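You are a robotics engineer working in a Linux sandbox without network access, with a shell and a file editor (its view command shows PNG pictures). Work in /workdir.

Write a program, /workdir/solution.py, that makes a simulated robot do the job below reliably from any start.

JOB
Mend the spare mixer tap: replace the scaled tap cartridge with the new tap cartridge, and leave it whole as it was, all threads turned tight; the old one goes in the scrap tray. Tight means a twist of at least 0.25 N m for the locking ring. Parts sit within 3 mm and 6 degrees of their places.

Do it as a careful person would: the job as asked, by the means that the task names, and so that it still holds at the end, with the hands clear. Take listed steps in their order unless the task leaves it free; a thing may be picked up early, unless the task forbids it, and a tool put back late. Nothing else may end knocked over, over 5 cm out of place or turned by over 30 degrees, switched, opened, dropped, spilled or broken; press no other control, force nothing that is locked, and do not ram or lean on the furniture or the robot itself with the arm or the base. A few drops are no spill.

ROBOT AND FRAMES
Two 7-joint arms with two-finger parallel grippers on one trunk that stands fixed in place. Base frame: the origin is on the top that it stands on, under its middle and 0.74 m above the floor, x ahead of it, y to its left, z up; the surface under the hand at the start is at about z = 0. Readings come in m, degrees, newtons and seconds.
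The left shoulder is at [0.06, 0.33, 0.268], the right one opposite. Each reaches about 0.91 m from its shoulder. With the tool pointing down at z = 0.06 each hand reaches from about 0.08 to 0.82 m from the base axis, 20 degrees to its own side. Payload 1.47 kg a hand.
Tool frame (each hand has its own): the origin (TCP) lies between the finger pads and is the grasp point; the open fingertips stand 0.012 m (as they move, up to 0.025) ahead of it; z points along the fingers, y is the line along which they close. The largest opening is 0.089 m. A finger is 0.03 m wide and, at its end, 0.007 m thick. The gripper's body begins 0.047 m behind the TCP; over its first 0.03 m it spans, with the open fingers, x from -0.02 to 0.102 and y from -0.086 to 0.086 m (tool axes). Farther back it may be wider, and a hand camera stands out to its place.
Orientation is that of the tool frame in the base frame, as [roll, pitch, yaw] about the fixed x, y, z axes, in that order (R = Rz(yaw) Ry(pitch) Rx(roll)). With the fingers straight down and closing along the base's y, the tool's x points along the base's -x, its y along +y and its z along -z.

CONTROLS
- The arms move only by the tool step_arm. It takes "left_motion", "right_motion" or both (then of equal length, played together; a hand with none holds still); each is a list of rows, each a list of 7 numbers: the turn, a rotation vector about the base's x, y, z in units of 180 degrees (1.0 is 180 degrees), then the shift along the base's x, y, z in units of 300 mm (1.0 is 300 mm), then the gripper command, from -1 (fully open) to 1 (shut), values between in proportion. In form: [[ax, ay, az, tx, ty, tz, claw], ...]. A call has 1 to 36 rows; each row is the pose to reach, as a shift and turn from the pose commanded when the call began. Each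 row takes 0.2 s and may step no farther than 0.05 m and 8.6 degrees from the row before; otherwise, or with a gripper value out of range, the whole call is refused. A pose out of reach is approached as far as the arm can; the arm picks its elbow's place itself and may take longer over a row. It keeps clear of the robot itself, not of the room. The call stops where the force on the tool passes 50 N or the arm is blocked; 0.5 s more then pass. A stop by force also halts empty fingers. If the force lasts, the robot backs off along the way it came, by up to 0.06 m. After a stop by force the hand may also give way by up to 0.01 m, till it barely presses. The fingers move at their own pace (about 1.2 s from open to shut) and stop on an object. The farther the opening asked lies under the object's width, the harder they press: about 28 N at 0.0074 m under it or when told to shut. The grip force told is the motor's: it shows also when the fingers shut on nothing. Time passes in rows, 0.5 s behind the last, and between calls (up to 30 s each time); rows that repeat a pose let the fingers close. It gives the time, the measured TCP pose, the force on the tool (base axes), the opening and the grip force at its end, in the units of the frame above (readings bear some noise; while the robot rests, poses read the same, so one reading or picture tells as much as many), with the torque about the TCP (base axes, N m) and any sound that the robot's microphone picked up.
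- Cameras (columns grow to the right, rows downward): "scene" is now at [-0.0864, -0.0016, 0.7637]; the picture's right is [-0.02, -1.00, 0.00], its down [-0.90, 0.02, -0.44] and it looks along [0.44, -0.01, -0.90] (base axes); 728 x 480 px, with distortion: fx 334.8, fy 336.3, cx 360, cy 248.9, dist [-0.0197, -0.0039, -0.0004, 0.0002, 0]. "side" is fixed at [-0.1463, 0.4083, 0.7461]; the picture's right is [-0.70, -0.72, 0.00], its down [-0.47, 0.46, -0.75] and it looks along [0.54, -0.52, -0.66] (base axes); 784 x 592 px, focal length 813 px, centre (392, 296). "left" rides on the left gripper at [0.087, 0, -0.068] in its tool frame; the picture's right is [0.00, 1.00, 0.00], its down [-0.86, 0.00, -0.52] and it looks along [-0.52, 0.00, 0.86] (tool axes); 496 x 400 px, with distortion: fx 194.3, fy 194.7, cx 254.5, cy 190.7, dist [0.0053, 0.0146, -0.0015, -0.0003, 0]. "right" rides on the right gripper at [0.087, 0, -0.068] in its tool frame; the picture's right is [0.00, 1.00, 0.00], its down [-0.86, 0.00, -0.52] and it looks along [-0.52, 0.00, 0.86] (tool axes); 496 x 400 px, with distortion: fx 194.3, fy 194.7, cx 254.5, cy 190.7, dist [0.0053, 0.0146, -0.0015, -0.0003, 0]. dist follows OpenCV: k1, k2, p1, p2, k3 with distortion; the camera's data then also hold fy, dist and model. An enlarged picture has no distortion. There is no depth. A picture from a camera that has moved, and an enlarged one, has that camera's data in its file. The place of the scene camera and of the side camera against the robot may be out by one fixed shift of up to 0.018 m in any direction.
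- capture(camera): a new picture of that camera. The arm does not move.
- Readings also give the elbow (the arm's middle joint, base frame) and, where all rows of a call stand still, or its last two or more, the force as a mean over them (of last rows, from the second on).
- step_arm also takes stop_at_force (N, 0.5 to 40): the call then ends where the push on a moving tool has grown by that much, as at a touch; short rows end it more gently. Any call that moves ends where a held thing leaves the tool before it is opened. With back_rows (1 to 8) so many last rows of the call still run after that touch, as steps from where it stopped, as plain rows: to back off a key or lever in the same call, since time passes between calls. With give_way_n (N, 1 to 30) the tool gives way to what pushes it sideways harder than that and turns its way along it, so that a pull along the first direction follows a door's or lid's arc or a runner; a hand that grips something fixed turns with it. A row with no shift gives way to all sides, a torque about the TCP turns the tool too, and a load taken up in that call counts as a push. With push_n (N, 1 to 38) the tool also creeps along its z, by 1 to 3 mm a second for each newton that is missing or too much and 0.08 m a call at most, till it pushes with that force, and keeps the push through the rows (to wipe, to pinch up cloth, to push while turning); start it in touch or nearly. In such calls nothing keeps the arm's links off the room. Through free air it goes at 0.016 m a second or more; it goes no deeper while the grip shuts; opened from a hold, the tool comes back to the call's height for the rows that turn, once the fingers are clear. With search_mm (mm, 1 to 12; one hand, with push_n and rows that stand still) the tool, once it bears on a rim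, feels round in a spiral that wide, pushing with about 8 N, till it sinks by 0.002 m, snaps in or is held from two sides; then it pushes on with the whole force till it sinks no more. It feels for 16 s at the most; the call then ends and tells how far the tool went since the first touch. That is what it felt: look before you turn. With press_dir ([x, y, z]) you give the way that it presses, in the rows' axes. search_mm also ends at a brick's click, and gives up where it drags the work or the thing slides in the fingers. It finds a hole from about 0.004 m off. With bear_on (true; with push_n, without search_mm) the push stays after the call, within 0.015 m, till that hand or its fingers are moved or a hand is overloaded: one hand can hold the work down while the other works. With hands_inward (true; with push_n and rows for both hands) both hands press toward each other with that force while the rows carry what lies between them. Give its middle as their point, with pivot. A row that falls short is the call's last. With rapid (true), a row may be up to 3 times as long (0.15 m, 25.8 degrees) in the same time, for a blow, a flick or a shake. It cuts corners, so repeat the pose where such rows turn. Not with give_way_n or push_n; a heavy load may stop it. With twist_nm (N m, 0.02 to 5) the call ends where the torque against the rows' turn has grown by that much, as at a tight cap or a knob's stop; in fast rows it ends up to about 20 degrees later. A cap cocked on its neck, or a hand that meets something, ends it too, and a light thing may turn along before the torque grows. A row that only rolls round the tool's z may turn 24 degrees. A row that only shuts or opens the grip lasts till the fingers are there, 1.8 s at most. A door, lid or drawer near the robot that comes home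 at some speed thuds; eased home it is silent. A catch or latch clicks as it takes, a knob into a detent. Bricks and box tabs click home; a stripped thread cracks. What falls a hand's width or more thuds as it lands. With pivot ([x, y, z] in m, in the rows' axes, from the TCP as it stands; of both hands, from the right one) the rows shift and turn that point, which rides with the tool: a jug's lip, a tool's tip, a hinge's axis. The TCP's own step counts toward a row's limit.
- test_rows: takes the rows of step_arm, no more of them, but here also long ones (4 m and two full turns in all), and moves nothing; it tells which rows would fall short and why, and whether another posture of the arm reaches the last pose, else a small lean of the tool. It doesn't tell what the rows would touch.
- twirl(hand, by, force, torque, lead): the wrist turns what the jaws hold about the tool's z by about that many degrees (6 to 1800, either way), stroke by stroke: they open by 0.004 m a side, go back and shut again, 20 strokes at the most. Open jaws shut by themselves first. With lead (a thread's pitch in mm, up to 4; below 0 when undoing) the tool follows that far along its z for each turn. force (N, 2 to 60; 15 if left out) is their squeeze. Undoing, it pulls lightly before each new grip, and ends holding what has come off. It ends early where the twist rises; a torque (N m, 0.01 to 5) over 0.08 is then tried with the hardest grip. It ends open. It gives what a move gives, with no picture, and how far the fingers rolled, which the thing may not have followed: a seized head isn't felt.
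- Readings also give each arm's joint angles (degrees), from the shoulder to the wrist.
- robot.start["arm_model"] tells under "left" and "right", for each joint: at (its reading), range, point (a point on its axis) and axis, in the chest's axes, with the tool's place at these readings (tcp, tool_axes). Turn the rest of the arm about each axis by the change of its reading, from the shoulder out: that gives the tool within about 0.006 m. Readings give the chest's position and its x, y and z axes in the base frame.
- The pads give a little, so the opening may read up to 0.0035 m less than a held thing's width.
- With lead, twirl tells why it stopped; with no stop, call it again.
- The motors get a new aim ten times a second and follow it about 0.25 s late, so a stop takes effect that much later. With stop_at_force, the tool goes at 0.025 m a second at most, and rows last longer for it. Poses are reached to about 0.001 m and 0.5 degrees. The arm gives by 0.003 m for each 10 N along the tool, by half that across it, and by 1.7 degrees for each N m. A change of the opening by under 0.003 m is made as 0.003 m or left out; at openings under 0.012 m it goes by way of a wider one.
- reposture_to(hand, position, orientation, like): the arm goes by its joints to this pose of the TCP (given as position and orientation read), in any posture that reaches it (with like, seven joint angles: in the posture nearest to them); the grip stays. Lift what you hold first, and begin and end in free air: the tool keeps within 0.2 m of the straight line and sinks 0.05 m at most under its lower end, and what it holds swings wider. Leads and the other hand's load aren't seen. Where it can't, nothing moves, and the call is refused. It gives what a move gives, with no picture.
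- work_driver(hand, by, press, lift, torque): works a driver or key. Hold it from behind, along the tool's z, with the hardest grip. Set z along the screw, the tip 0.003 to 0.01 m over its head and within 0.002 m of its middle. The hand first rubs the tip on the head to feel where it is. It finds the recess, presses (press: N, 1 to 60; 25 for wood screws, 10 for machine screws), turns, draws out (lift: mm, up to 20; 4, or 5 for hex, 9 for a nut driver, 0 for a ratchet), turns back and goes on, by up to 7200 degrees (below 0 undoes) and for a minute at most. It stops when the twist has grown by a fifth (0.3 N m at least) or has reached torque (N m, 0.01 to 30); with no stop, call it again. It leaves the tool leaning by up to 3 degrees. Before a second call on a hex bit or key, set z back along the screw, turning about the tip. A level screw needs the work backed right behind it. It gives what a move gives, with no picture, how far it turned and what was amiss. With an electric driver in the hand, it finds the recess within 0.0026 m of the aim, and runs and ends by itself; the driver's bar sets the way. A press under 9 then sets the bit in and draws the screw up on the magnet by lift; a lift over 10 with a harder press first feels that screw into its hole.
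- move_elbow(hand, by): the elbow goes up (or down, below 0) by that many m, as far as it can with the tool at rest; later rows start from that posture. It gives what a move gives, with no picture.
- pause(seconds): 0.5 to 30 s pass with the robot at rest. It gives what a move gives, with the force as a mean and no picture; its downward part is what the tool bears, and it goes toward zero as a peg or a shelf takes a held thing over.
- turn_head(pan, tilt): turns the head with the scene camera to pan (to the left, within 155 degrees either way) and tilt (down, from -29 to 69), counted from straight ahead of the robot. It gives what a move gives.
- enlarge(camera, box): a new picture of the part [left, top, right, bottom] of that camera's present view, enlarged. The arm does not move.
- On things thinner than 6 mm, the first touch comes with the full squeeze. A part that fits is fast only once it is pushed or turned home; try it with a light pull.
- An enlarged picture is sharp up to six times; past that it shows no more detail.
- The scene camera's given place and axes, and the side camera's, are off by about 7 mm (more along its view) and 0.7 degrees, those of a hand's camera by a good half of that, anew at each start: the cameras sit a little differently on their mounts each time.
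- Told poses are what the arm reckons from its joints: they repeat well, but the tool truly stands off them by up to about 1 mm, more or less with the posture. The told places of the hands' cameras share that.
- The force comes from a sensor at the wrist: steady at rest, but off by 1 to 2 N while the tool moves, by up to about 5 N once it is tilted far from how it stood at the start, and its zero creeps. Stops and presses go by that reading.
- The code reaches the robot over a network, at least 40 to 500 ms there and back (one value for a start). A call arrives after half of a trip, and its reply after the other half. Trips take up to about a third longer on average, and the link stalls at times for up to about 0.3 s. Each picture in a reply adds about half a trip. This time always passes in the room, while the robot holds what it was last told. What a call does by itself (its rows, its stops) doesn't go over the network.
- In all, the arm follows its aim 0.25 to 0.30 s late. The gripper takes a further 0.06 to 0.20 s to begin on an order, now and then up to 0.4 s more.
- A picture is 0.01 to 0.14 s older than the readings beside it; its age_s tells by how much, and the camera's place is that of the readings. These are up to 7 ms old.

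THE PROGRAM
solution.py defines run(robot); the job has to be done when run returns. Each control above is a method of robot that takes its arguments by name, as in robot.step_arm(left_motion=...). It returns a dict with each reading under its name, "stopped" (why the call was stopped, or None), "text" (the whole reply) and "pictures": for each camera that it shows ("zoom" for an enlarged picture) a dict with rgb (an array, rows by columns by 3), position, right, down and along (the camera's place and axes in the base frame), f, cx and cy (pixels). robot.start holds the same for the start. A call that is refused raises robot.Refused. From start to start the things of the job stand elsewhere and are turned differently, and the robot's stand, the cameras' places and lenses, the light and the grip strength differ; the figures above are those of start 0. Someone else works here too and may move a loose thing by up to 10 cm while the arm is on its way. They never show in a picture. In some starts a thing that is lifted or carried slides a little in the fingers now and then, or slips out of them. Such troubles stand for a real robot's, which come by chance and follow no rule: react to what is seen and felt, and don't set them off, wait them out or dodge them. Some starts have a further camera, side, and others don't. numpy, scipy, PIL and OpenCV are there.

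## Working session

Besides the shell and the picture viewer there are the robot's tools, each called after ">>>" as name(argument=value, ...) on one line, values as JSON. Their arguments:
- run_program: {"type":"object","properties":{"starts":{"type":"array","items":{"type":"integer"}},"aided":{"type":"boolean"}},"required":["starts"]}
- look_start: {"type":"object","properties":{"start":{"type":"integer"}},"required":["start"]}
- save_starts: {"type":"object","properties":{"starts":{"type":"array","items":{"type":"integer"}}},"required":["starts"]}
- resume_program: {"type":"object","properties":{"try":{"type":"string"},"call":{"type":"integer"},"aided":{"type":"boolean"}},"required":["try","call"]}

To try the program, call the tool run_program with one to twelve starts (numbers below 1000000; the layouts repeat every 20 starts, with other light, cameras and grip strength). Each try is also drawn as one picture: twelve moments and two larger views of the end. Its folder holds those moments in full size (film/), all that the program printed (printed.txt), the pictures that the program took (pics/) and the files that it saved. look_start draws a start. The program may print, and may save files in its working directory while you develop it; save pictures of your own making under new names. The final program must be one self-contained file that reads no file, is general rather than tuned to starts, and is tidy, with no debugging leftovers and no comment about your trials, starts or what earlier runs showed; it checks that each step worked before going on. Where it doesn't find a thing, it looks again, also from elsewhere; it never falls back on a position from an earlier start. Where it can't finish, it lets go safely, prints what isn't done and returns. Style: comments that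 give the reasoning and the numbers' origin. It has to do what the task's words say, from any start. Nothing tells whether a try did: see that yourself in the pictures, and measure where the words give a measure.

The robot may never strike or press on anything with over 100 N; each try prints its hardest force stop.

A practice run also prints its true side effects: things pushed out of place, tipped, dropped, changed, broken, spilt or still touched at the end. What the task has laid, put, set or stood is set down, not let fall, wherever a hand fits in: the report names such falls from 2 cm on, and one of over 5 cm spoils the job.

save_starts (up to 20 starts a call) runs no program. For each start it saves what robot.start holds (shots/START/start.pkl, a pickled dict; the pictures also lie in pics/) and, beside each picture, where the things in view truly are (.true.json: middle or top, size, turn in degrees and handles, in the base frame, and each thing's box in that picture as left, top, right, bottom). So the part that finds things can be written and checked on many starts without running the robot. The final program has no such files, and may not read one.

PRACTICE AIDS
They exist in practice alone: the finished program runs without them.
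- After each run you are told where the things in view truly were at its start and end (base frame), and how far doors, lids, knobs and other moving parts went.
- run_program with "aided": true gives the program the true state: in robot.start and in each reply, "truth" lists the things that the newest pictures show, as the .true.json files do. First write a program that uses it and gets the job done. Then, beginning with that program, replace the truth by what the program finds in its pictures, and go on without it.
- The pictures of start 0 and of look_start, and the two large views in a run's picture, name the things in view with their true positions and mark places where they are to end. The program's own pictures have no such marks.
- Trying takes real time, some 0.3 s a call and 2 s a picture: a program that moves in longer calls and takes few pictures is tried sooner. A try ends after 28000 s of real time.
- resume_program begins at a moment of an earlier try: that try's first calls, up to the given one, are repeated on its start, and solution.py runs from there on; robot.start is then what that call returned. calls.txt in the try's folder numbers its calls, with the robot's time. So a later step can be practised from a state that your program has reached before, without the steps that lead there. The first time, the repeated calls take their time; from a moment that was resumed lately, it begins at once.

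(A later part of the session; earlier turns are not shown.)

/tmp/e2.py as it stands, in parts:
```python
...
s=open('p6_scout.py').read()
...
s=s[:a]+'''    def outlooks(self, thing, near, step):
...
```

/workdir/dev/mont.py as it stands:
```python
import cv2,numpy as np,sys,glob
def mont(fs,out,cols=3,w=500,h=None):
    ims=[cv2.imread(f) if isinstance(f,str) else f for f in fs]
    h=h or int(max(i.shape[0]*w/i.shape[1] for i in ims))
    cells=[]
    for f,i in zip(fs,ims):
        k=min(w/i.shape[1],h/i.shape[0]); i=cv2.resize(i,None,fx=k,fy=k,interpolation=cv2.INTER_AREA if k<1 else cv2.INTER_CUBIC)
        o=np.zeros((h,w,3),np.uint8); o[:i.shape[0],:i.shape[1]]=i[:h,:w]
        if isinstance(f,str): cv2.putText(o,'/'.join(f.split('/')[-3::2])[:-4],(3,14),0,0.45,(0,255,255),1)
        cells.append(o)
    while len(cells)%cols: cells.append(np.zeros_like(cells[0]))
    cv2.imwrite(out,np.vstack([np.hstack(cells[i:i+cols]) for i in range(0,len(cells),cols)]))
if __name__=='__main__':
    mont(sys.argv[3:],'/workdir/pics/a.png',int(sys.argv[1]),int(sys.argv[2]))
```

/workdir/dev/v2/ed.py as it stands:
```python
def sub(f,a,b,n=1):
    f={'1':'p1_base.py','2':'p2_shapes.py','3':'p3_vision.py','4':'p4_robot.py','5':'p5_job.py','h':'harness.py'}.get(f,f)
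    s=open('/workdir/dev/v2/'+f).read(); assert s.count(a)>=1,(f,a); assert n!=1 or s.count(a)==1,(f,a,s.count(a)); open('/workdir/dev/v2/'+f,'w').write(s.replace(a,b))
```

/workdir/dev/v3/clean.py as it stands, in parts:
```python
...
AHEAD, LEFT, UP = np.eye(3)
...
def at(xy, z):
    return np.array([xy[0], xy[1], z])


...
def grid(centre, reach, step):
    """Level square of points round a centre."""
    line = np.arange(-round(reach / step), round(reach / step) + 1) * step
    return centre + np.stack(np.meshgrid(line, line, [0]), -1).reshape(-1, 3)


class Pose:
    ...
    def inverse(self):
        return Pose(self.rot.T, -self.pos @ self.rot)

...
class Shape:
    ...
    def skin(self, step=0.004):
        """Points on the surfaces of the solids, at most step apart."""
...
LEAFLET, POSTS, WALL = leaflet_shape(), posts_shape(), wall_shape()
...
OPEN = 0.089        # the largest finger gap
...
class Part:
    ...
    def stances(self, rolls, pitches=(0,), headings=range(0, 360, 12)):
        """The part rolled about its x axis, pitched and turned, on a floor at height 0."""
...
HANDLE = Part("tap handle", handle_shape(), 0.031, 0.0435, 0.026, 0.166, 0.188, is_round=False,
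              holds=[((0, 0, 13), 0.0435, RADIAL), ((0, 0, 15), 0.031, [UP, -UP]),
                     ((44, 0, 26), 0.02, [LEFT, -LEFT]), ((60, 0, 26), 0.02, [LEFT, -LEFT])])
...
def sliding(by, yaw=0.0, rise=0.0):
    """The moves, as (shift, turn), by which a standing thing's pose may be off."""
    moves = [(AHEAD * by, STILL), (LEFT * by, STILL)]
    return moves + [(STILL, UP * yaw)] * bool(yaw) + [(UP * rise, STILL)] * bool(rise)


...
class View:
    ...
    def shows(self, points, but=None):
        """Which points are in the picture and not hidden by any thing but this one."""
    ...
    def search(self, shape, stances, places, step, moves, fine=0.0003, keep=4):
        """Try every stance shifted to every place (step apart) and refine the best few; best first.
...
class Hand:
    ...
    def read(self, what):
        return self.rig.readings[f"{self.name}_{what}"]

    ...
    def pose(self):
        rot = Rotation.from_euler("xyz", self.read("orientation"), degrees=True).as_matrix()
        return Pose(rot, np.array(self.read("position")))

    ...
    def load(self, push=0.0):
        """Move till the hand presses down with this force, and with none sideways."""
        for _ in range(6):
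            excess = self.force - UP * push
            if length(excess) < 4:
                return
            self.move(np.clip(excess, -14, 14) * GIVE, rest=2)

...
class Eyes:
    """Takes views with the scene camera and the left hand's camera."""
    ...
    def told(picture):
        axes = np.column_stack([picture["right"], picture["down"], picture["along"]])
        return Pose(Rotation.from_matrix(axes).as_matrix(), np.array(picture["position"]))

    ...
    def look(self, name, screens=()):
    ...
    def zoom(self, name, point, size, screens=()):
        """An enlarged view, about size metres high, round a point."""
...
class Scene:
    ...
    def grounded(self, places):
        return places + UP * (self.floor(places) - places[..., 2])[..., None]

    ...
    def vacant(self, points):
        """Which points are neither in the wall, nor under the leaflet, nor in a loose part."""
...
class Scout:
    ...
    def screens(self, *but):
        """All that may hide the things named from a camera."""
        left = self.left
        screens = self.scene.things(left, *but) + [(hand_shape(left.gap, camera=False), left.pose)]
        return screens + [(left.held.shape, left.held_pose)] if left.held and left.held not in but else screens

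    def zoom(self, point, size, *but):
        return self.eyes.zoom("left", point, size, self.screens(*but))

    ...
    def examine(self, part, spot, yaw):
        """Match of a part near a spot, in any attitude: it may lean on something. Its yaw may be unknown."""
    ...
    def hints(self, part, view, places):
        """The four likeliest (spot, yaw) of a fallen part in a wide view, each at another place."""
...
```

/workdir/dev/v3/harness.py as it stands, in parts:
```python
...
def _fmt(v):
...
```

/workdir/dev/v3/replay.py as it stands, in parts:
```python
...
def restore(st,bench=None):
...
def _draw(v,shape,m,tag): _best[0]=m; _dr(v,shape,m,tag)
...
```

>>> run_program(starts=[69], aided=true)

```text
start 69: the program ran to its end; ended at 866 s after 459 calls; force stops 0; side effects: none; picture: runs/043_start69/film.png
truly, at the start (base frame, m): spare mixer tap middle [0.305, 0.041, 0.074], turned -76.0 degrees; new tap cartridge middle [0.382, 0.269, 0.042], turned -80.0 degrees; dome cover middle [0.298, 0.071, 0.148], turned -76.0 degrees; tap handle middle [0.306, 0.038, 0.182], turned -76.0 degrees; scrap tray top [0.292, -0.204, 0.004], turned -85.0 degrees; leaflet middle [0.563, -0.002, 0.133], turned -93.0 degrees; scrap tray middle [0.292, -0.204, 0.006], turned -85.0 degrees; parts tray middle [0.318, 0.314, 0.006], turned -80.0 degrees
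truly, at the end (base frame, m): spare mixer tap middle [0.306, 0.041, 0.074], turned -76.0 degrees; new tap cartridge middle [0.299, 0.07, 0.15], turned -112.0 degrees; dome cover middle [0.299, 0.071, 0.148], turned -7.0 degrees; tap handle middle [0.307, 0.038, 0.182], turned -76.0 degrees; scaled tap cartridge middle [0.293, -0.2, 0.042], turned -150.0 degrees; scrap tray top [0.292, -0.204, 0.004], turned -85.0 degrees; parts tray middle [0.318, 0.314, 0.006], turned -80.0 degrees; scrap tray middle [0.292, -0.204, 0.006], turned -85.0 degrees
The tap has its new cartridge and is whole again; the old one is in the scrap tray.
```

```bash
cd /workdir/runs/043_start69; grep -v '^ *\. ' log.txt | cut -c1-170 | sed -n '1,110p'
```

```text
0 look_round()
  0 seek(Shape,Shape,[25],None,0.35,0.018)
    0 let_tap_go()
    ~ v0006 search <(457.9,-6.5,-0.0|-93.9,0.0) s=0.56> 2nd 0.31 2.0s
    ~ v0007 refine <(457.3,-6.9,-0.0|-93.8,0.0) s=0.66>
    -> (457.3,-6.9,-0.0|-93.8,0.0)
  7 seek(Shape,Shape,[15],None,0.35,0.018)
    7 let_tap_go()
    ~ v0008 search <(679.2,91.0,0.0|-0.9,0.0) s=0.86> 2nd 0.86 0.8s
    ~ v0009 refine <(679.4,99.7,0.0|-0.8,0.0) s=0.91>
    -> (679.4,99.7,0.0|-0.8,0.0)
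  9 seek(Shape,Shape,[12],None,0.35,0.018)
    9 let_tap_go()
    ~ v0010 search <(309.8,302.5,0.0|9.5,0.0) s=0.74> 2nd 0.29 0.6s
    ~ v0011 refine <(309.2,302.2,-0.0|9.6,0.0) s=1.04>
    -> (309.2,302.2,-0.0|9.6,0.0)
  11 seek(Shape,Shape,[12],None,0.35,0.018)
    11 let_tap_go()
    ~ v0012 search <(277.1,-208.1,0.0|94.9,0.0) s=0.81> 2nd 0.35 0.6s
    ~ v0013 refine <(276.6,-207.8,-0.0|94.6,0.0) s=0.88>
    -> (276.6,-207.8,-0.0|94.6,0.0)
  13 find_tap()
    13 seek(tap,Shape,[36],None,0.27,0.012)
      13 let_tap_go()
      ~ v0014 search <(289.4,61.2,0.0|-76.6,0.0) s=0.40> 2nd 0.12 30.4s
      ~ v0015 refine <(288.9,60.9,0.0|-77.0,0.0) s=0.68>
      -> (288.9,60.9,0.0|-77.0,0.0)
    ->  (288.9,60.9,0.0|-77.0,0.0)
  15 seek(new cartridge,Shape,[(0.0,0.0,0.0|0.0,0.0)],None,0.35,0.006)
    15 let_tap_go()
    ~ v0016 search <(374.5,258.6,4.0|0.0,0.0) s=0.41> 2nd 0.00 0.9s
    ~ v0017 refine <(374.1,258.2,4.0|0.0,0.0) s=0.77>
    -> (374.1,258.2,4.0|0.0,0.0)
  17 calibrate()
    ~ v0021 search <(295.6,68.8,169.9|-76.5,0.0) s=0.67> 2nd 0.17 0.3s
    ~ v0027 search <(295.4,68.9,170.2|-77.0,0.0) s=0.62> 2nd 0.19 0.3s
    ~ v0032 search <(301.0,67.7,170.2|-76.4,0.0) s=0.78> 2nd 0.12 0.3s
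    ~ v0037 search <(302.4,73.2,170.1|-75.7,0.0) s=0.82> 2nd 0.00 0.3s
    ~ v0042 search <(296.8,74.9,170.2|-76.0,0.0) s=0.78> 2nd 0.18 0.2s
    43 calibrate([5])
      -> [(298.8,71.2,0.0|-76.2,0.0),0.0001281] [2.068, 0.605, 5.382]
    43 measure_surroundings([[View,(288.8,61.0,330.3|-179.2,179.8)],[View,(295.5,68.8,329.7|-3.1,179.8)],[View,(296.1,68.5,330.8|82.1,179.9)]])
      ~ v0022 search <(468.2,4.1,0.0|-93.0,0.0) s=0.71> 2nd 0.48 0.1s
      ~ v0038 search <None s=0.00> 2nd 0.00 0.0s
      ~ v0043 search <None s=0.00> 2nd 0.00 0.0s
      ~ v0022 search <(692.4,94.0,0.0|0.1,0.0) s=0.36> 2nd 0.35 0.1s
      ~ v0038 search <None s=0.00> 2nd 0.00 0.0s
      ~ v0043 search <None s=0.00> 2nd 0.00 0.0s
      ~ v0022 search <(315.6,312.7,-0.0|10.5,0.0) s=0.74> 2nd 0.00 0.1s
      ~ v0038 search <(317.9,311.3,0.0|10.4,0.0) s=0.72> 2nd 0.42 0.1s
      ~ v0043 search <None s=0.00> 2nd 0.00 0.0s
      ~ v0022 search <(294.3,-200.1,-0.0|95.6,0.0) s=0.69> 2nd 0.62 0.1s
      ~ v0038 search <(294.2,-200.8,-0.0|95.3,0.0) s=0.70> 2nd 0.61 0.1s
      ~ v0043 search <(294.1,-203.7,0.0|95.4,0.0) s=0.73> 2nd 0.57 0.1s
      ~ v0022 search <(381.3,270.0,4.0|0.0,0.0) s=0.47> 2nd 0.00 0.1s
      ~ v0038 search <(381.6,269.4,4.0|0.0,0.0) s=0.52> 2nd 0.00 0.1s
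      ~ v0043 search <None s=0.00> 2nd 0.00 0.0s
      ->  [10.956, 10.589, 0.0]
  43 let_tap_go()
  # 46 move_elbow ['left hand out of reach, approached as far as the arm can: row 1']
47 take_off(tap handle)
  47 hold_tap()
    53 measure_spout()
      ~ v0054 refine <(298.9,70.5,-0.0|-76.0,0.0) s=0.69>
      ->  (298.8,71.2,0.0|-76.0,0.0)
  58 grip_on_tap(tap handle)
    58 l.choose([6],Room)
      -> <(298.8,71.2,192.0|104.0,180.0) w=44 use=0 c=0.00>
    61 measure_on_tap(tap handle)
      61 measure_tap()
        ~ v0062 search <(298.7,70.8,0.0|-76.0,0.0) s=0.40> 2nd 0.24 0.5s
        -> View (298.7,70.8,0.0|-76.0,0.0)
      ~ v0062 search <(298.8,70.8,166.1|-76.1,0.0) s=0.80> 2nd 0.00 0.9s
      -> (298.8,70.8,166.1|-76.1,0.0)
    63 l.close_on(tap handle,(298.8,70.8,166.0|-76.1,0.0),<(298.8,70.8,192.0|103.9,180.0) w=44 use=0 c=0.00>)
    -> 0
  66 pull(tap handle)
    # 74 step_arm ['heard: pop']
  76 set_down(left,[900],[900],True)
    76 measure_in_hand()
      ~ v0077 search <(298.6,71.0,224.5|-76.1,0.7) s=0.78> 2nd 0.17 0.4s
      ~ v0077 refine <(298.6,71.0,224.5|-76.1,0.7) s=0.78>
      -> True (299.0,70.6,224.2|-76.1,0.0)
    77 l.choose([10800],Room)
      -> <(490.8,300.1,26.0|-120.1,179.7) w=44 use=0 c=0.34>
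    # 82 step_arm ["stopped in row 13 (left hand): the force on the tool changed by as much as was asked; the commanded pose now lies on the row's line, as far along as t
    82 measure_in_hand()
      ~ v0083 search <(491.0,299.7,-0.0|59.8,0.5) s=0.76> 2nd 0.17 0.3s
      ~ v0083 refine <(491.0,299.7,-0.0|59.8,0.6) s=0.76>
      -> True (490.3,299.9,-0.6|59.7,0.1)
    83 l.let_go()
    85 measure_loose(tap handle)
      ~ v0086 search <(491.6,300.0,-0.0|59.8,0.0) s=0.81> 2nd 0.20 0.2s
      -> (491.6,300.0,-0.0|59.8,0.0)
86 take_off(dome cover)
  86 hold_tap()
  86 grip_on_tap(dome cover)
    86 l.choose([24],Room)
      -> <(298.7,70.8,159.5|-121.0,180.0) w=55 use=0 c=0.00>
    90 measure_on_tap(dome cover)
      90 measure_tap()
        ~ v0091 search <(299.0,70.8,0.0|-76.0,0.0) s=0.45> 2nd 0.00 0.5s
        -> View (299.0,70.8,0.0|-76.0,0.0)
      ~ v0091 search <(298.9,70.8,134.3|-76.0,0.0) s=0.82> 2nd 0.10 0.2s
      -> (298.9,70.8,134.3|-76.0,0.0)
    92 l.close_on(dome cover,(298.9,70.8,134.0|-76.0,0.0),<(298.9,70.8,159.5|-121.0,180.0) w=55 use=0 c=0.00>)
    -> 0
  94 pull(dome cover)
    # 102 step_arm ['heard: pop']
  103 set_down(left,[771],[771],True)
```

```bash
cd /workdir/runs/043_start69; grep -n 'put_on(tap handle' log.txt; awk '/put_on\(tap handle/{f=1} f' log.txt | cut -c1-190 | sed -n '1,40p'; cd ../042_start69/pics; cat 494_zoom.json | head -40; cat 506_left.json | tr -d '\n '
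```

```text
623:412 put_on(tap handle)
412 put_on(tap handle)
  412 fetch(tap handle)
    412 pick_up(tap handle)
      412 let_tap_go()
      412 l.choose([442],Room,0.065)
        . 414 l (491.1,300.1,250.1|59.9,179.7) F=[0.0, 0.0, -0.1] T=0.00 g=0.0612 t=793.5 q=[-80, -33, 70, 120, 33, 75, 37]
        -> <(491.6,300.0,26.0|59.8,180.0) w=44 use=0 c=0.01>
      . 415 l (492.2,299.8,90.6|59.8,179.7) F=[-0.4, 0.1, -0.2] T=0.01 g=0.0612 t=795.9 q=[-97, -33, 99, 132, 44, 51, 32]
      415 measure_loose(tap handle)
        ~ v0416 search <(491.9,300.2,0.0|59.7,0.0) s=0.69> 2nd 0.26 0.3s
        -> (491.9,300.2,0.0|59.7,0.0)
      416 l.close_on(tap handle,(491.9,300.2,0.0|59.7,0.0),<(491.9,300.2,26.0|59.7,180.0) w=44 use=0 c=0.01>)
        . 417 l (491.9,299.9,26.3|59.8,179.8) F=[-0.3, -0.1, -0.1] T=0.01 g=0.0612 t=800.0 q=[-108, -38, 114, 133, 53, 44, 26]
        . 418 l (491.8,299.8,26.5|59.8,179.8) F=[0.0, 0.0, 0.5] T=-0.01 g=0.0436 t=802.2 q=[-108, -38, 114, 133, 53, 44, 26]
      . 419 l (491.9,300.1,249.7|59.8,179.8) F=[0.1, 0.3, -1.1] T=-0.01 g=0.0436 t=806.0 q=[-80, -33, 71, 120, 32, 74, 38]
  419 let_tap_go()
  419 bring(tap handle)
    . 421 l (240.7,56.4,250.1|-75.9,179.7) F=[0.1, 0.3, -1.1] T=-0.01 g=0.0436 t=810.6 q=[-6, -47, 48, 138, 33, 80, -51]
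    . 422 l (240.8,56.9,249.7|-75.8,179.5) F=[0.2, 0.2, -1.2] T=0.00 g=0.0436 t=811.6 q=[-5, -48, 47, 138, 34, 80, -51]
    . 423 l (240.8,56.9,249.6|-75.8,179.6) F=[0.1, 0.3, -1.1] T=0.00 g=0.0436 t=812.8 q=[-5, -48, 47, 138, 34, 80, -51]
    423 measure_tap()
      ~ v0424 search <(299.6,70.9,0.0|-76.0,0.0) s=0.54> 2nd 0.12 0.6s
      -> View (299.6,70.9,0.0|-76.0,0.0)
    424 measure_spout()
      ~ v0425 refine <(299.7,70.8,0.0|-75.9,0.0) s=0.58>
      ->  (299.6,70.9,0.0|-75.9,0.0)
    . 426 l (299.9,70.7,250.3|-75.8,179.6) F=[-0.2, 0.3, -1.3] T=0.01 g=0.0436 t=816.2 q=[-13, -39, 49, 135, 30, 75, -55]
    426 measure_in_hand()
      ~ v0427 search <(300.3,71.7,224.0|-75.9,0.3) s=0.86> 2nd 0.25 0.5s
      ~ v0427 refine <(300.3,71.7,224.0|-75.9,0.3) s=0.86>
      -> True (300.1,70.3,223.8|-75.9,0.2)
    . 428 l (298.8,71.6,250.2|-75.8,179.8) F=[0.0, 0.3, -1.2] T=0.00 g=0.0436 t=818.4 q=[-13, -39, 49, 135, 29, 75, -55]
    . 429 l (299.7,70.6,218.0|-75.9,179.7) F=[-0.1, 0.2, -1.0] T=0.00 g=0.0436 t=820.7 q=[-13, -38, 52, 139, 32, 70, -56]
    . 430 l (299.8,70.7,218.2|-75.8,179.7) F=[0.0, 0.4, -1.1] T=0.00 g=0.0436 t=822.1 q=[-13, -38, 52, 139, 32, 70, -56]
  430 push(tap handle,20)
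    . 431 l (299.7,70.7,216.3|-75.8,179.7) F=[0.1, -0.1, 0.2] T=0.00 g=0.0436 t=823.5 q=[-13, -38, 52, 139, 32, 70, -56]
    . 432 l (299.8,70.8,214.0|-75.8,179.7) F=[0.0, 0.0, 0.1] T=0.00 g=0.0436 t=825.0 q=[-13, -38, 52, 139, 32, 69, -56]
    . 433 l (299.7,70.7,212.2|-75.8,179.7) F=[-0.1, 0.1, 0.1] T=0.00 g=0.0436 t=826.4 q=[-13, -38, 52, 140, 32, 69, -56]
    . 434 l (299.8,70.6,210.9|-75.8,179.6) F=[0.0, -0.5, 0.8] T=0.00 g=0.0436 t=827.8 q=[-13, -38, 52, 140, 32, 69, -56]
    . 435 l (299.5,70.3,208.5|-75.8,179.6) F=[-0.9, -2.3, 0.2] T=0.00 g=0.0436 t=829.2 q=[-13, -38, 53, 140, 32, 68, -56]
{"position": [0.5357, 0.3745, 0.1584], "right": [0.8667, -0.4989, -0.0018], "down": [-0.4275, -0.7445, 0.5127], "along": [-0.2571, -0.4436, -0.8585], "f": 476.3, "cx": 257.5, "cy": 293.0, "age_s": 0.025}{"position":[0.4718,0.2156,0.3686],"right":[-0.9691,0.2469,0.0004],"down":[0.212,0.8315,0.5136],"along":[0.1265,0.4977,-0.8581],"f":194.3,"cx":254.5,"cy":190.7,"fy":194.7,"dist":[0.0053,0.0146,-0.0015,-0.0003,0],"model":"radial","age_s":0.039}
```

```bash
cd /workdir/dev/v3; cat mock.py; ls /workdir/runs/043_start69/state*
```

```text
import os; os.environ['OMP_NUM_THREADS']='1'
import pickle,glob,sys,time
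exec(open('/workdir/dev/v3/clean.py').read())
os.makedirs('/tmp/mock',exist_ok=True); os.chdir('/tmp/mock')
exec(open('/workdir/dev/v3/harness.py').read())
class Fake:
    class Refused(Exception): pass
    def __init__(s):
        s.start=pickle.load(open(sorted(glob.glob('/workdir/shots/*/start.pkl'))[0],'rb')); s.r=dict(s.start,text='',stopped=None); s.job=None
    def step_arm(s,**k):
        r=s.r=dict(s.r,stopped=None)
        for h in ('left','right'):
            if h+'_motion' in k:
                row=np.array(k[h+'_motion'][-1]); arm=getattr(s.job,h)
                R=turn(row[:3],180)@Rotation.from_euler('xyz',r[h+'_orientation'],degrees=True).as_matrix()
                sh=row[3:6]*0.3
                if k.get('stop_at_force')==3: sh=sh*20/32; r['stopped']='touch'
                r[h+'_orientation']=Rotation.from_matrix(R).as_euler('xyz',degrees=True).tolist(); r[h+'_position']=(r[h+'_position']+sh).tolist()
                g=(1-row[6])/2*OPEN; r[h+'_finger_gap']=round(g,4) if g>0 else (0.0228 if h=='right' and s.job.way_out else arm.grip.width)
                q=list(r[h+'_joint angles']); q[6]=arm.side*arm.roll(Pose(R,np.array(r[h+'_position']))); r[h+'_joint angles']=q
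        return r
    def test_rows(s,**k): return dict(text='every row is in reach')
    def pause(s,**k): return s.r
    move_elbow=reposture_to=pause
def P(t): return None if t is None else Pose(*t)
def make(state=None):
    rb=Fake(); _J.clear(); job=rb.job=Job(rb); sc=job.scene
    job.scout.measure_in_hand=lambda: True
    job.scout.measure_loose=lambda p: sc.loose[p]
    job.scout.measure_spout=job.scout.measure_tap=lambda: None
    job.scout.measure_tray=lambda t: None
    job.scout.measure_on_tap=lambda p: sc.tap.shifted(UP*p.seat)
    if state:
        G=globals(); sc.tap=P(state['tap']); sc.fitted=[G[n] for n in state['fitted']]; sc.loose={G[n]:P(t) for n,t in state['loose'].items()}; sc.around={G[n]:P(t) for n,t in state['around'].items()}; job.bench=state['bench']
    return job
if __name__=='__main__':
    cases=[(HANDLE,Pose(turn(heading(-173+90),155.8)@turn(UP,0),np.array([.4167,.0739,.0615]))),(DOME,Pose(turn(AHEAD,180),np.array([.543,.349,.028]))),(NEW,Pose(turn(heading(65+90),90),np.array([.3475,.240,.0215]))),
       (RING,RING.shape.resting(turn(AHEAD,90)).shifted(np.array([.25,.17,0]))),(HANDLE,HANDLE.shape.resting(turn(AHEAD,90)).shifted(np.array([.22,.15,0]))),(RING,Pose(turn(AHEAD,14),np.array([.3295,.085,.150]))),(RING,upright(np.array([.22,.15,0])))]
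    cases[0]=(HANDLE,Pose(turn(UP,-10)@turn(LEFT,24.2)@turn(AHEAD,180),np.array([.4167,.0739,.0615])))
    for part,pose in cases:
        job=make(); sc=job.scene; sc.tap=upright(np.array([.3295,.085,0]),-85); sc.fitted=[OLD]
        sc.around.update({PARTS_TRAY:upright(np.array([.357,.3,0]),8.5),SCRAP_TRAY:upright(np.array([.35,-.22,0]),79),LEAFLET:upright(np.array([.51,0,0]),-95)})
        pl=grid(np.array([.3,.15,0]),.3,.01); job.bench=(pl,np.full(len(pl),0.2)); job.clear_view()
        sc.loose={part:pose}; t=time.time(); _log('=====',part.name)
        try: job.fetch(part); job.bring(part); job.wind_up()
        except (Mishap,Failed) as e: print('ERR',e)
        print(part.name,f'{time.time()-t:.1f}s')
/workdir/runs/043_start69/state0076.pkl
/workdir/runs/043_start69/state0103.pkl
/workdir/runs/043_start69/state0153.pkl
/workdir/runs/043_start69/state0205.pkl
/workdir/runs/043_start69/state0219.pkl
/workdir/runs/043_start69/state0276.pkl
/workdir/runs/043_start69/state0361.pkl
/workdir/runs/043_start69/state0412.pkl
```

```bash
cd /workdir/dev/v3; cat > t69.py <<'E'
import json
exec(open('/workdir/dev/v3/replay.py').read().split("if __name__=='__main__':\n    a=")[0])
st=pickle.load(open('/workdir/runs/043_start69/state0412.pkl','rb')); job=restore(st); sc=job.scene; s=job.scout
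D='/workdir/runs/042_start69/pics/'
def pic(n):
    d=json.load(open(D+n+'.json')); d['rgb']=cv2.imread(D+n+'.png')[:,:,::-1].copy(); return d
def place(d):
    tool=Eyes.told(d)@s.eyes.mount.inverse(); rb=job.rig.robot
    rb.r['left_orientation']=Rotation.from_matrix(tool.rot).as_euler('xyz',degrees=True).tolist(); rb.r['left_position']=list(tool.pos); rb.r['left_finger_gap']=OPEN; job.rig.readings=rb.r
sc.loose.pop(HANDLE); ims=[]
for w,z in (('506_left','507_zoom'),('515_left','516_zoom'),('526_left','527_zoom'),('535_left','536_zoom')):
    d=pic(w); place(d); job.rig.robot.capture=lambda camera:dict(text='',pictures={'left':d})
    view=s.eyes.look('left',s.screens(HANDLE)); near=np.array([.49,.3,0]) if w[:3]=='506' else at(job.left.pose.pos,0)
    pl=grid(near,0.17,0.006); pl=pl[sc.vacant(pl)]; pl=sc.grounded(pl)
    ms=view.search(HANDLE.shape,HANDLE.stances((0,90,180,270)),pl[view.shows(pl+0.02*UP)],0.006,sliding(0.003,5),0.0015,16)
    print(w,[_fmt(m) for m in ms[:6]]); ims.append(view.im)
    hs=s.hints(HANDLE,view,pl); dz=pic(z)
    job.rig.robot.enlarge=lambda camera,box:dict(text='',pictures={'zoom':dz})
    m=s.examine(HANDLE,*hs[0]); print('  examine',_fmt(m))
    v=s.zoom(hs[0][0],.1,HANDLE); _draw(v,HANDLE.shape,m,''); ims.append(v.im)
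for i,im in enumerate(ims): cv2.imwrite(f'/tmp/mock/o{i}.png',im)
E
python3 t69.py; python3 /workdir/dev/mont.py 4 480 /tmp/mock/o[0-7].png
```

```text
506_left ['<(483.5,287.7,0.0|60.5,0.0) s=0.47>', '<(482.9,286.9,31.0|61.5,180.0) s=0.39>', '<(488.2,295.3,31.0|61.9,180.0) s=0.35>', '<(506.0,159.1,21.9|88.4,90.0) s=0.30>', '<(495.1,351.4,21.9|-117.3,90.0) s=0.23>', '<(498.8,272.4,21.9|46.0,90.0) s=0.21>']
  examine <(482.9,288.3,0.0|60.8,0.0) s=0.64>
515_left ['<(506.6,180.7,21.9|-93.9,90.0) s=0.61>', '<(506.6,180.6,21.9|-93.8,90.0) s=0.61>', '<(503.5,114.9,21.9|88.2,90.0) s=0.61>', '<(502.9,102.3,21.9|88.1,90.0) s=0.59>', '<(506.3,171.9,21.9|-93.9,90.0) s=0.58>', '<(501.6,73.0,21.9|88.4,90.0) s=0.57>']
  examine <(502.7,94.0,22.3|87.9,90.0) s=0.52>
526_left ['<(501.5,98.6,21.9|88.0,90.0) s=0.65>', '<(501.6,98.6,21.9|88.1,90.0) s=0.64>', '<(501.5,97.2,21.9|-93.7,90.0) s=0.59>', '<(501.4,97.1,21.9|-93.7,90.0) s=0.58>', '<(505.1,171.9,21.9|-94.0,90.0) s=0.58>', '<(505.2,171.9,21.9|-94.0,90.0) s=0.58>']
  examine <(501.5,84.5,20.8|88.1,92.3) s=0.55>
535_left ['<(494.1,-42.2,21.9|-93.2,90.0) s=0.62>', '<(494.5,-32.6,21.9|88.2,90.0) s=0.54>', '<(494.6,-30.3,21.9|88.3,90.0) s=0.53>', '<(494.5,-32.5,21.9|88.1,90.0) s=0.53>', '<(500.3,85.0,21.9|-94.0,90.0) s=0.48>', '<(500.9,99.7,21.9|88.1,90.0) s=0.47>']
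  examine <(494.5,-41.8,24.1|-96.8,95.5) s=0.53>
```

View /workdir/pics/a.png

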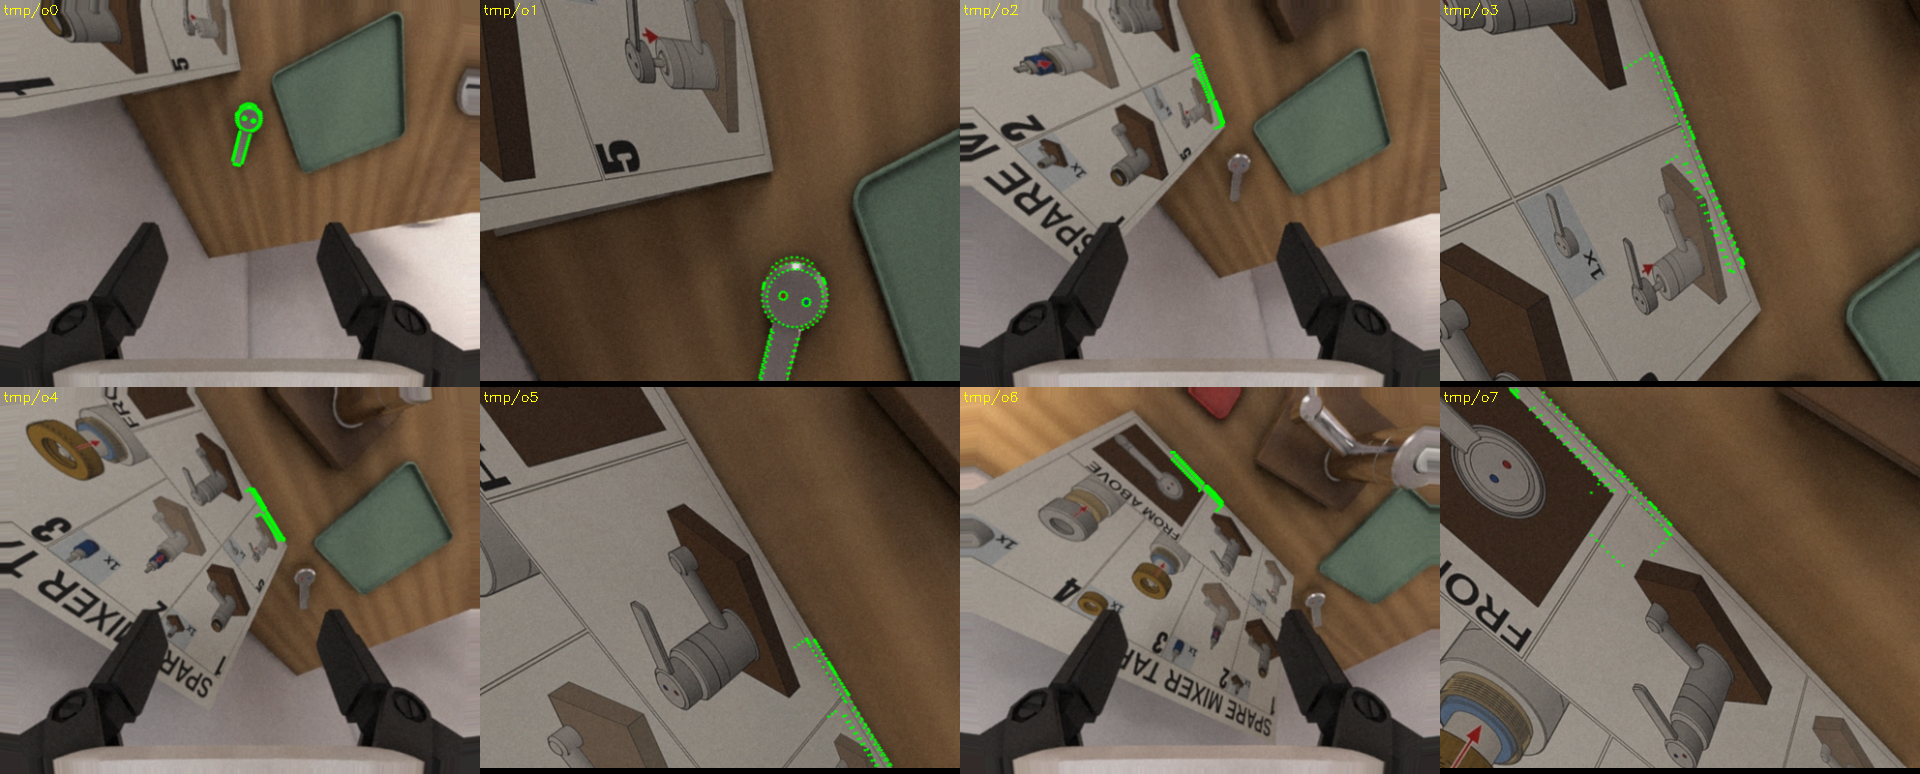

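```bash
cd /workdir/runs; ls -d 03[5-9]* 04[01]*; python3 /workdir/dev/v3/brief.py 035 036 037 038 039 040 041 2>&1 | cut -c1-900
```

```text
035_start108
036_start108
037_start103
038_start103
039_start103
040_start117
041_start111
035_start108 
  D tap ; 71:F(295,87,119/93)=T(515,-36,42/37) ; 76:tap handle is not where it was ; 133:F(298,82,99/96)=T(515,-36,42/37) ; 202:F(300,78,101/97)=T(515,-36,42/37) ; 324:F(629,317,25/84)=T(515,-36,42/37) ; nudge ; 376:F(638,340,34/74)=T(515,-36,42/37) ; 384:left hand met something on its way ; 392:F(640,336,32/76)=T(515,-36,42/37) ; 412:F(658,345,33/76)=T(515,-36,42/37) ; 414:tap handle lay where no hand could gri ; FAIL
036_start108 
  D tap ; 74:F(502,-19,14/38)=T(515,-36,42/37) ; ok
037_start103 
  D tap ; 28:F(403,183,31/180)=T(402,149,16/180) ; nudge ; 30:tap handle lay where no hand could grip ; 45:F(403,182,31/180)=T(402,149,16/180) ; 79:F(402,182,31/180)=T(402,149,16/180) ; FAIL
038_start103 
  D tap ; 28:F(403,183,31/180)=T(402,149,16/180) ; nudge ; 37:tap handle lay where no hand could grip ; 53:F(409,119,31/180)=T(403,86,16/180) ; 61:F(408,119,31/180)=T(403,86,16/180) ; 69:F(408,118,31/180)=T(403,86,16/180) ; FAIL
039_start103 
  D tap ; 28:F(402,183,31/180)=T(402,149,16/180) ; nudge ; 37:tap handle lay where no hand could grip ; 53:F(405,148,31/180)=T(405,115,16/180) ; 70:F(404,149,31/180)=T(405,115,16/180) ; 87:F(404,148,31/180)=T(405,115,16/180) ; FAIL
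040_start117 
  D locking ; 36:F(464,27,22/92)=T(457,19,24/90) ; 57:locking ring lay where no hand could gr ; 64:F(462,26,24/90)=T(457,19,24/90) ; nudge ; 80:F(449,68,24/90)=T(451,58,24/90) ; hand_ ; 104:F(343,235,28/90)=T(351,231,28/90) ; 129:F(426,76,24/90)=T(421,82,24/90) ; 134:locking ring is not where it was ; FAIL
041_start111 
  D scaled ; 23:F(162,84,154/68)=T(197,85,168/68) ; 86:F(341,440,0/0)=T(341,440,38/0) ; ok
```

```bash
cd /workdir/runs/040_start117; grep -v '^ *\. ' log.txt | cut -c1-150 | sed -n '/nudge/,$p' | sed -n '1,120p'
```

```text
      66 nudge(locking ring)
        66 l.choose([318],Room,0.065)
          -> <(463.0,-27.4,38.6|-172.5,180.0) w=0 use=2 c=0.29>
    !! 73 Mishap: the locking ring lay where no hand could grip it | at (453.4,39.1,103.6|-172.3,179.7) gap 0.0
73 regroup(locking ring)
  74 l.get_clear()
  75 let_tap_go()
  75 r.get_clear()
  75 find_part(locking ring,[0.462, 0.026, 0.024])
    ~ v0079 search <(449.3,67.4,24.0|9.6,90.0) s=0.46> 2nd 0.45 1.5s
    79 examine(locking ring,[0.451, 0.058, 0.024],9.57)
      ~ v0080 search <(449.5,68.6,23.1|8.2,91.3) s=0.59> 2nd 0.49 1.4s
      ~ v0080 search <(449.4,68.0,24.0|8.0,90.0) s=0.60> 2nd 0.00 0.1s
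      -> <(449.4,68.0,24.0|8.0,90.0) s=0.60>
    ->  FOUND locking ring (449.4,68.0,24.0|8.0,90.0)
80 fetch(locking ring)
  80 pick_up(locking ring)
    80 let_tap_go()
    80 l.choose([270],Room,0.065)
      -> <(441.0,58.7,40.0|-82.0,148.8) w=48 use=2 c=3.74>
    83 measure_loose(locking ring)
      ~ v0084 search <(450.2,67.6,24.0|8.2,90.0) s=0.53> 2nd 0.07 0.2s
      -> (450.2,67.6,24.0|8.2,90.0)
    84 l.close_on(locking ring,(450.2,67.6,24.0|8.2,90.0),<(441.7,58.3,40.0|-81.8,148.8) w=48 use=2 c=3.74>)
  88 hand_over()
    88 let_tap_go()
    88 measure_in_hand()
      ~ v0089 search <(450.9,67.9,233.4|7.2,88.2) s=0.63> 2nd 0.30 0.3s
      ~ v0089 refine <(450.7,67.5,233.9|8.1,89.8) s=0.61>
      -> True (450.4,67.9,233.1|7.2,88.2)
    89 l.choose([96],Room)
    -> False
  89 set_down(left,[900],[900],True)
    89 measure_in_hand()
      ~ v0090 search <(451.0,68.2,232.8|7.2,88.2) s=0.64> 2nd 0.31 0.3s
      ~ v0090 refine <(450.8,67.9,233.2|8.0,89.6) s=0.63>
      -> True (450.4,67.9,233.1|7.2,88.2)
    90 l.choose([10800],Room)
      -> <(345.1,221.3,45.5|-21.8,148.8) w=48 use=2 c=0.27>
    # 94 step_arm ["stopped in row 13 (left hand): the force on the tool changed by as much as was asked; the commanded pose now lies on the row's lin
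    94 measure_in_hand()
      ~ v0095 search <(343.2,234.2,27.4|66.8,88.0) s=0.49> 2nd 0.32 0.3s
      ~ v0095 refine <(343.2,234.1,27.4|66.8,88.0) s=0.49>
      -> True (342.6,233.6,27.0|66.8,88.0)
    95 l.let_go()
    97 find_part(locking ring,[0.342, 0.234, 0.028])
      ~ v0103 search <(342.6,233.7,28.0|67.0,90.0) s=0.45> 2nd 0.34 1.6s
      103 examine(locking ring,[0.351, 0.23, 0.028],67.03)
        ~ v0104 search <(342.8,234.7,28.1|67.9,90.4) s=0.57> 2nd 0.28 1.2s
        ~ v0104 search <(342.9,234.7,28.0|68.2,90.0) s=0.54> 2nd 0.00 0.1s
        -> <(342.9,234.7,28.0|68.2,90.0) s=0.54>
      ->  FOUND locking ring (342.9,234.7,28.0|68.2,90.0)
  104 pick_up(locking ring)
    104 let_tap_go()
    104 l.choose([273],Room,0.065)
      -> <(349.8,230.7,34.6|-21.8,170.0) w=48 use=2 c=3.42>
    107 measure_loose(locking ring)
      ~ v0108 search <(343.5,234.9,28.0|67.6,90.0) s=0.56> 2nd 0.00 0.2s
      -> (343.5,234.9,28.0|67.6,90.0)
    108 l.close_on(locking ring,(343.5,234.9,28.0|67.6,90.0),<(350.5,230.7,34.6|-22.4,170.0) w=48 use=2 c=3.42>)
  114 hand_over()
    114 let_tap_go()
    114 measure_in_hand()
      ~ v0115 search <(343.3,235.4,243.4|67.7,90.2) s=0.45> 2nd 0.00 0.3s
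      ~ v0115 refine <(343.3,235.4,243.4|67.7,90.2) s=0.45>
      -> True (342.8,235.0,243.3|67.6,90.0)
    115 l.choose([96],Room)
    -> False
  115 set_down(left,[900],[900],True)
    115 measure_in_hand()
      ~ v0116 search <(343.3,235.7,242.8|67.2,88.3) s=0.45> 2nd 0.20 0.3s
      ~ v0116 refine <(343.5,235.5,243.3|67.7,90.3) s=0.44>
      -> True (342.8,235.0,243.3|67.6,90.0)
    116 l.choose([10800],Room)
      -> <(418.4,80.0,30.7|-52.4,170.0) w=48 use=2 c=0.22>
    # 120 step_arm ["stopped in row 12 (left hand): the force on the tool changed by as much as was asked; the commanded pose now lies on the row's li
    120 measure_in_hand()
      ~ v0121 search <(414.8,88.2,24.0|37.3,88.5) s=0.38> 2nd 0.25 0.3s
      ~ v0121 refine <(414.8,88.3,24.0|37.3,88.5) s=0.38>
      -> True (414.3,88.0,24.3|37.8,90.1)
    121 l.let_go()
    123 find_part(locking ring,[0.414, 0.087, 0.024])
      ~ v0128 search <(426.1,74.9,24.0|-142.3,90.0) s=0.56> 2nd 0.55 1.7s
      128 examine(locking ring,[0.421, 0.082, 0.024],-142.3)
        ~ v0129 search <(426.1,75.2,25.7|-142.0,91.0) s=0.60> 2nd 0.56 1.2s
        ~ v0129 search <(426.3,75.7,24.0|-142.5,90.0) s=0.58> 2nd 0.00 0.1s
        -> <(426.3,75.7,24.0|-142.5,90.0) s=0.58>
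      ->  FOUND locking ring (426.3,75.7,24.0|-142.5,90.0)
  129 pick_up(locking ring)
    129 let_tap_go()
    129 l.choose([256],Room,0.065)
      -> <(418.9,74.0,40.7|-46.7,153.3) w=48 use=2 c=3.13>
    133 measure_loose(locking ring)
      ~ v0134 search <(426.4,76.6,24.0|-142.3,90.0) s=0.28> 2nd 0.13 0.2s
      !! 134 Mishap: the locking ring is not where it was | at (409.3,46.2,98.8|-46.4,153.3) gap 0.066
134 regroup(locking ring)
  135 l.get_clear()
  136 let_tap_go()
  136 r.get_clear()
  136 find_part(locking ring,[0.426, 0.076, 0.024])
    ~ v0141 search <(426.2,74.8,24.0|-142.5,90.0) s=0.57> 2nd 0.51 1.9s
    141 examine(locking ring,[0.421, 0.082, 0.024],-142.5)
      ~ v0142 search <(425.4,75.1,29.5|-141.4,89.5) s=0.48> 2nd 0.47 1.4s
      ~ v0142 search <(426.1,75.8,24.0|-142.6,90.0) s=0.52> 2nd 0.00 0.1s
      -> <(426.1,75.8,24.0|-142.6,90.0) s=0.52>
    ->  FOUND locking ring (426.1,75.8,24.0|-142.6,90.0)
142 fetch(locking ring)
  142 pick_up(locking ring)
    142 let_tap_go()
    142 l.choose([264],Room,0.065)
      -> <(419.2,74.5,41.0|-47.2,155.0) w=48 use=2 c=3.12>
    146 measure_loose(locking ring)
      ~ v0147 search <(426.2,76.3,24.0|-142.6,90.0) s=0.28> 2nd 0.11 0.3s
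      !! 147 Mishap: the locking ring is not where it was | at (412.2,48.5,100.5|-47.2,154.8) gap 0.066
147 regroup(locking ring)
  148 l.get_clear()
  149 let_tap_go()
  149 r.get_clear()
  149 find_part(locking ring,[0.426, 0.076, 0.024])
    ~ v0154 search <(426.1,74.6,24.0|-142.3,90.0) s=0.59> 2nd 0.54 1.8s
```

```bash
cd /workdir/dev/v3; cat ed.py; cat > pen.py <<'E'
exec(open('/workdir/dev/v3/replay.py').read().split("if __name__=='__main__':\n    a=")[0])
import glob
for f in sorted(glob.glob('/workdir/runs/036_start108/state*.pkl'))+sorted(glob.glob('/workdir/runs/040_start117/state*.pkl'))[:3]+sorted(glob.glob('/workdir/runs/037_start103/state*.pkl'))[:3]:
    st=pickle.load(open(f,'rb')); job=restore(st); sc=job.scene
    for p,q in sc.loose.items():
        x,y,z=sc.around[LEAFLET].inverse()(q(p.shape.skin())).T; m=np.abs(x)<0.21
        if m.any(): print(f[-24:],p.name,_fmt(q),'pen',round(1000*(y-0.51*z)[m].max(),1))
E
python3 pen.py; cat drops.py
```

```text
import glob
def sub(f,a,b,n=1):
    f='/workdir/dev/v3/harness.py' if f=='h' else glob.glob(f'/workdir/dev/v3/p{f}_*.py')[0]
    s=open(f).read(); assert s.count(a)>=1,(f,a); assert n!=1 or s.count(a)==1,(f,a,s.count(a)); open(f,'w').write(s.replace(a,b))
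6_start108/state0000.pkl new cartridge (390.2,39.3,0.0|-150.0,0.0) pen -102.5
6_start108/state0074.pkl new cartridge (390.2,39.3,0.0|-150.0,0.0) pen -102.5
6_start108/state0074.pkl tap handle (501.8,-18.9,14.4|-37.6,37.7) pen 8.5
6_start108/state0083.pkl new cartridge (390.2,39.3,0.0|-150.0,0.0) pen -102.5
0_start117/state0000.pkl new cartridge (410.4,19.9,0.0|-60.0,0.0) pen -46.4
0_start117/state0000.pkl dome cover (150.6,40.3,0.0|90.0,0.0) pen -296.4
0_start117/state0036.pkl new cartridge (410.4,19.9,0.0|-60.0,0.0) pen -46.4
0_start117/state0036.pkl dome cover (150.6,40.3,0.0|90.0,0.0) pen -296.4
0_start117/state0036.pkl locking ring (463.9,26.6,21.9|-35.2,91.5) pen 2.4
0_start117/state0039.pkl new cartridge (410.4,19.9,0.0|-60.0,0.0) pen -46.4
0_start117/state0039.pkl dome cover (150.6,40.3,0.0|90.0,0.0) pen -296.4
0_start117/state0039.pkl locking ring (463.9,26.6,21.9|-35.2,91.5) pen 2.4
7_start103/state0028.pkl tap handle (402.8,183.3,31.0|-90.2,180.0) pen 3.0
7_start103/state0030.pkl tap handle (402.8,183.3,31.0|-90.2,180.0) pen 3.0

# ---- practice only: let each part fall once on purpose, to exercise the recovery
_RNG=[None]; _TODO=[]; _rise=Arm.rise
def _drop(self,height=TRAVEL):
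    if self.held in _TODO and self.name=='left' and self.pose.pos[2]<height-0.03:
        part=self.held; _TODO.remove(part); r=_RNG[0]
        up=r.uniform(0.03,0.15); side=r.normal(0,0.004,2)
        self.go(Pose(turn(heading(r.uniform(0,360)),abs(r.normal(0,12))*(up>0.05))@self.pose.rot,self.pose.pos+UP*up+at(side,0)*(up>0.05)),step=0.015)
        _log(f'DROP {part.name} from {up:.3f}')
        self.move(gap=min(self.grip.width+0.03,OPEN)); self.move(gap=0)
        self.check_hold()
    _rise(self,height)
Arm.rise=_drop
def _run(robot):
    job=Job(robot); _RNG[0]=np.random.default_rng(int(abs(job.left.pose.pos[0]*1e5+job.right.pose.pos[1]*1e7+robot.start['pictures']['scene']['rgb'].sum())))
    job.look_round()
    def recover(part):
        if part in job.scene.fitted: job.detach(part)
        job.fetch(part); job.set_aside(job.left)
    for part in (NEW,HANDLE,DOME,RING,OLD):
        _TODO.append(part)
        try: job.insist(job.scrap if part is OLD else recover,part); _log('RESULT ok',part.name); print('ok',part.name)
        except (Failed,robot.Refused) as e:
            _log('RESULT FAIL',part.name,e); print('FAIL',part.name,e); job.wind_up()
            if part in job.scene.fitted or job.scene.lies_on_tap(part) or job.left.held: break
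    job.wind_up()
```

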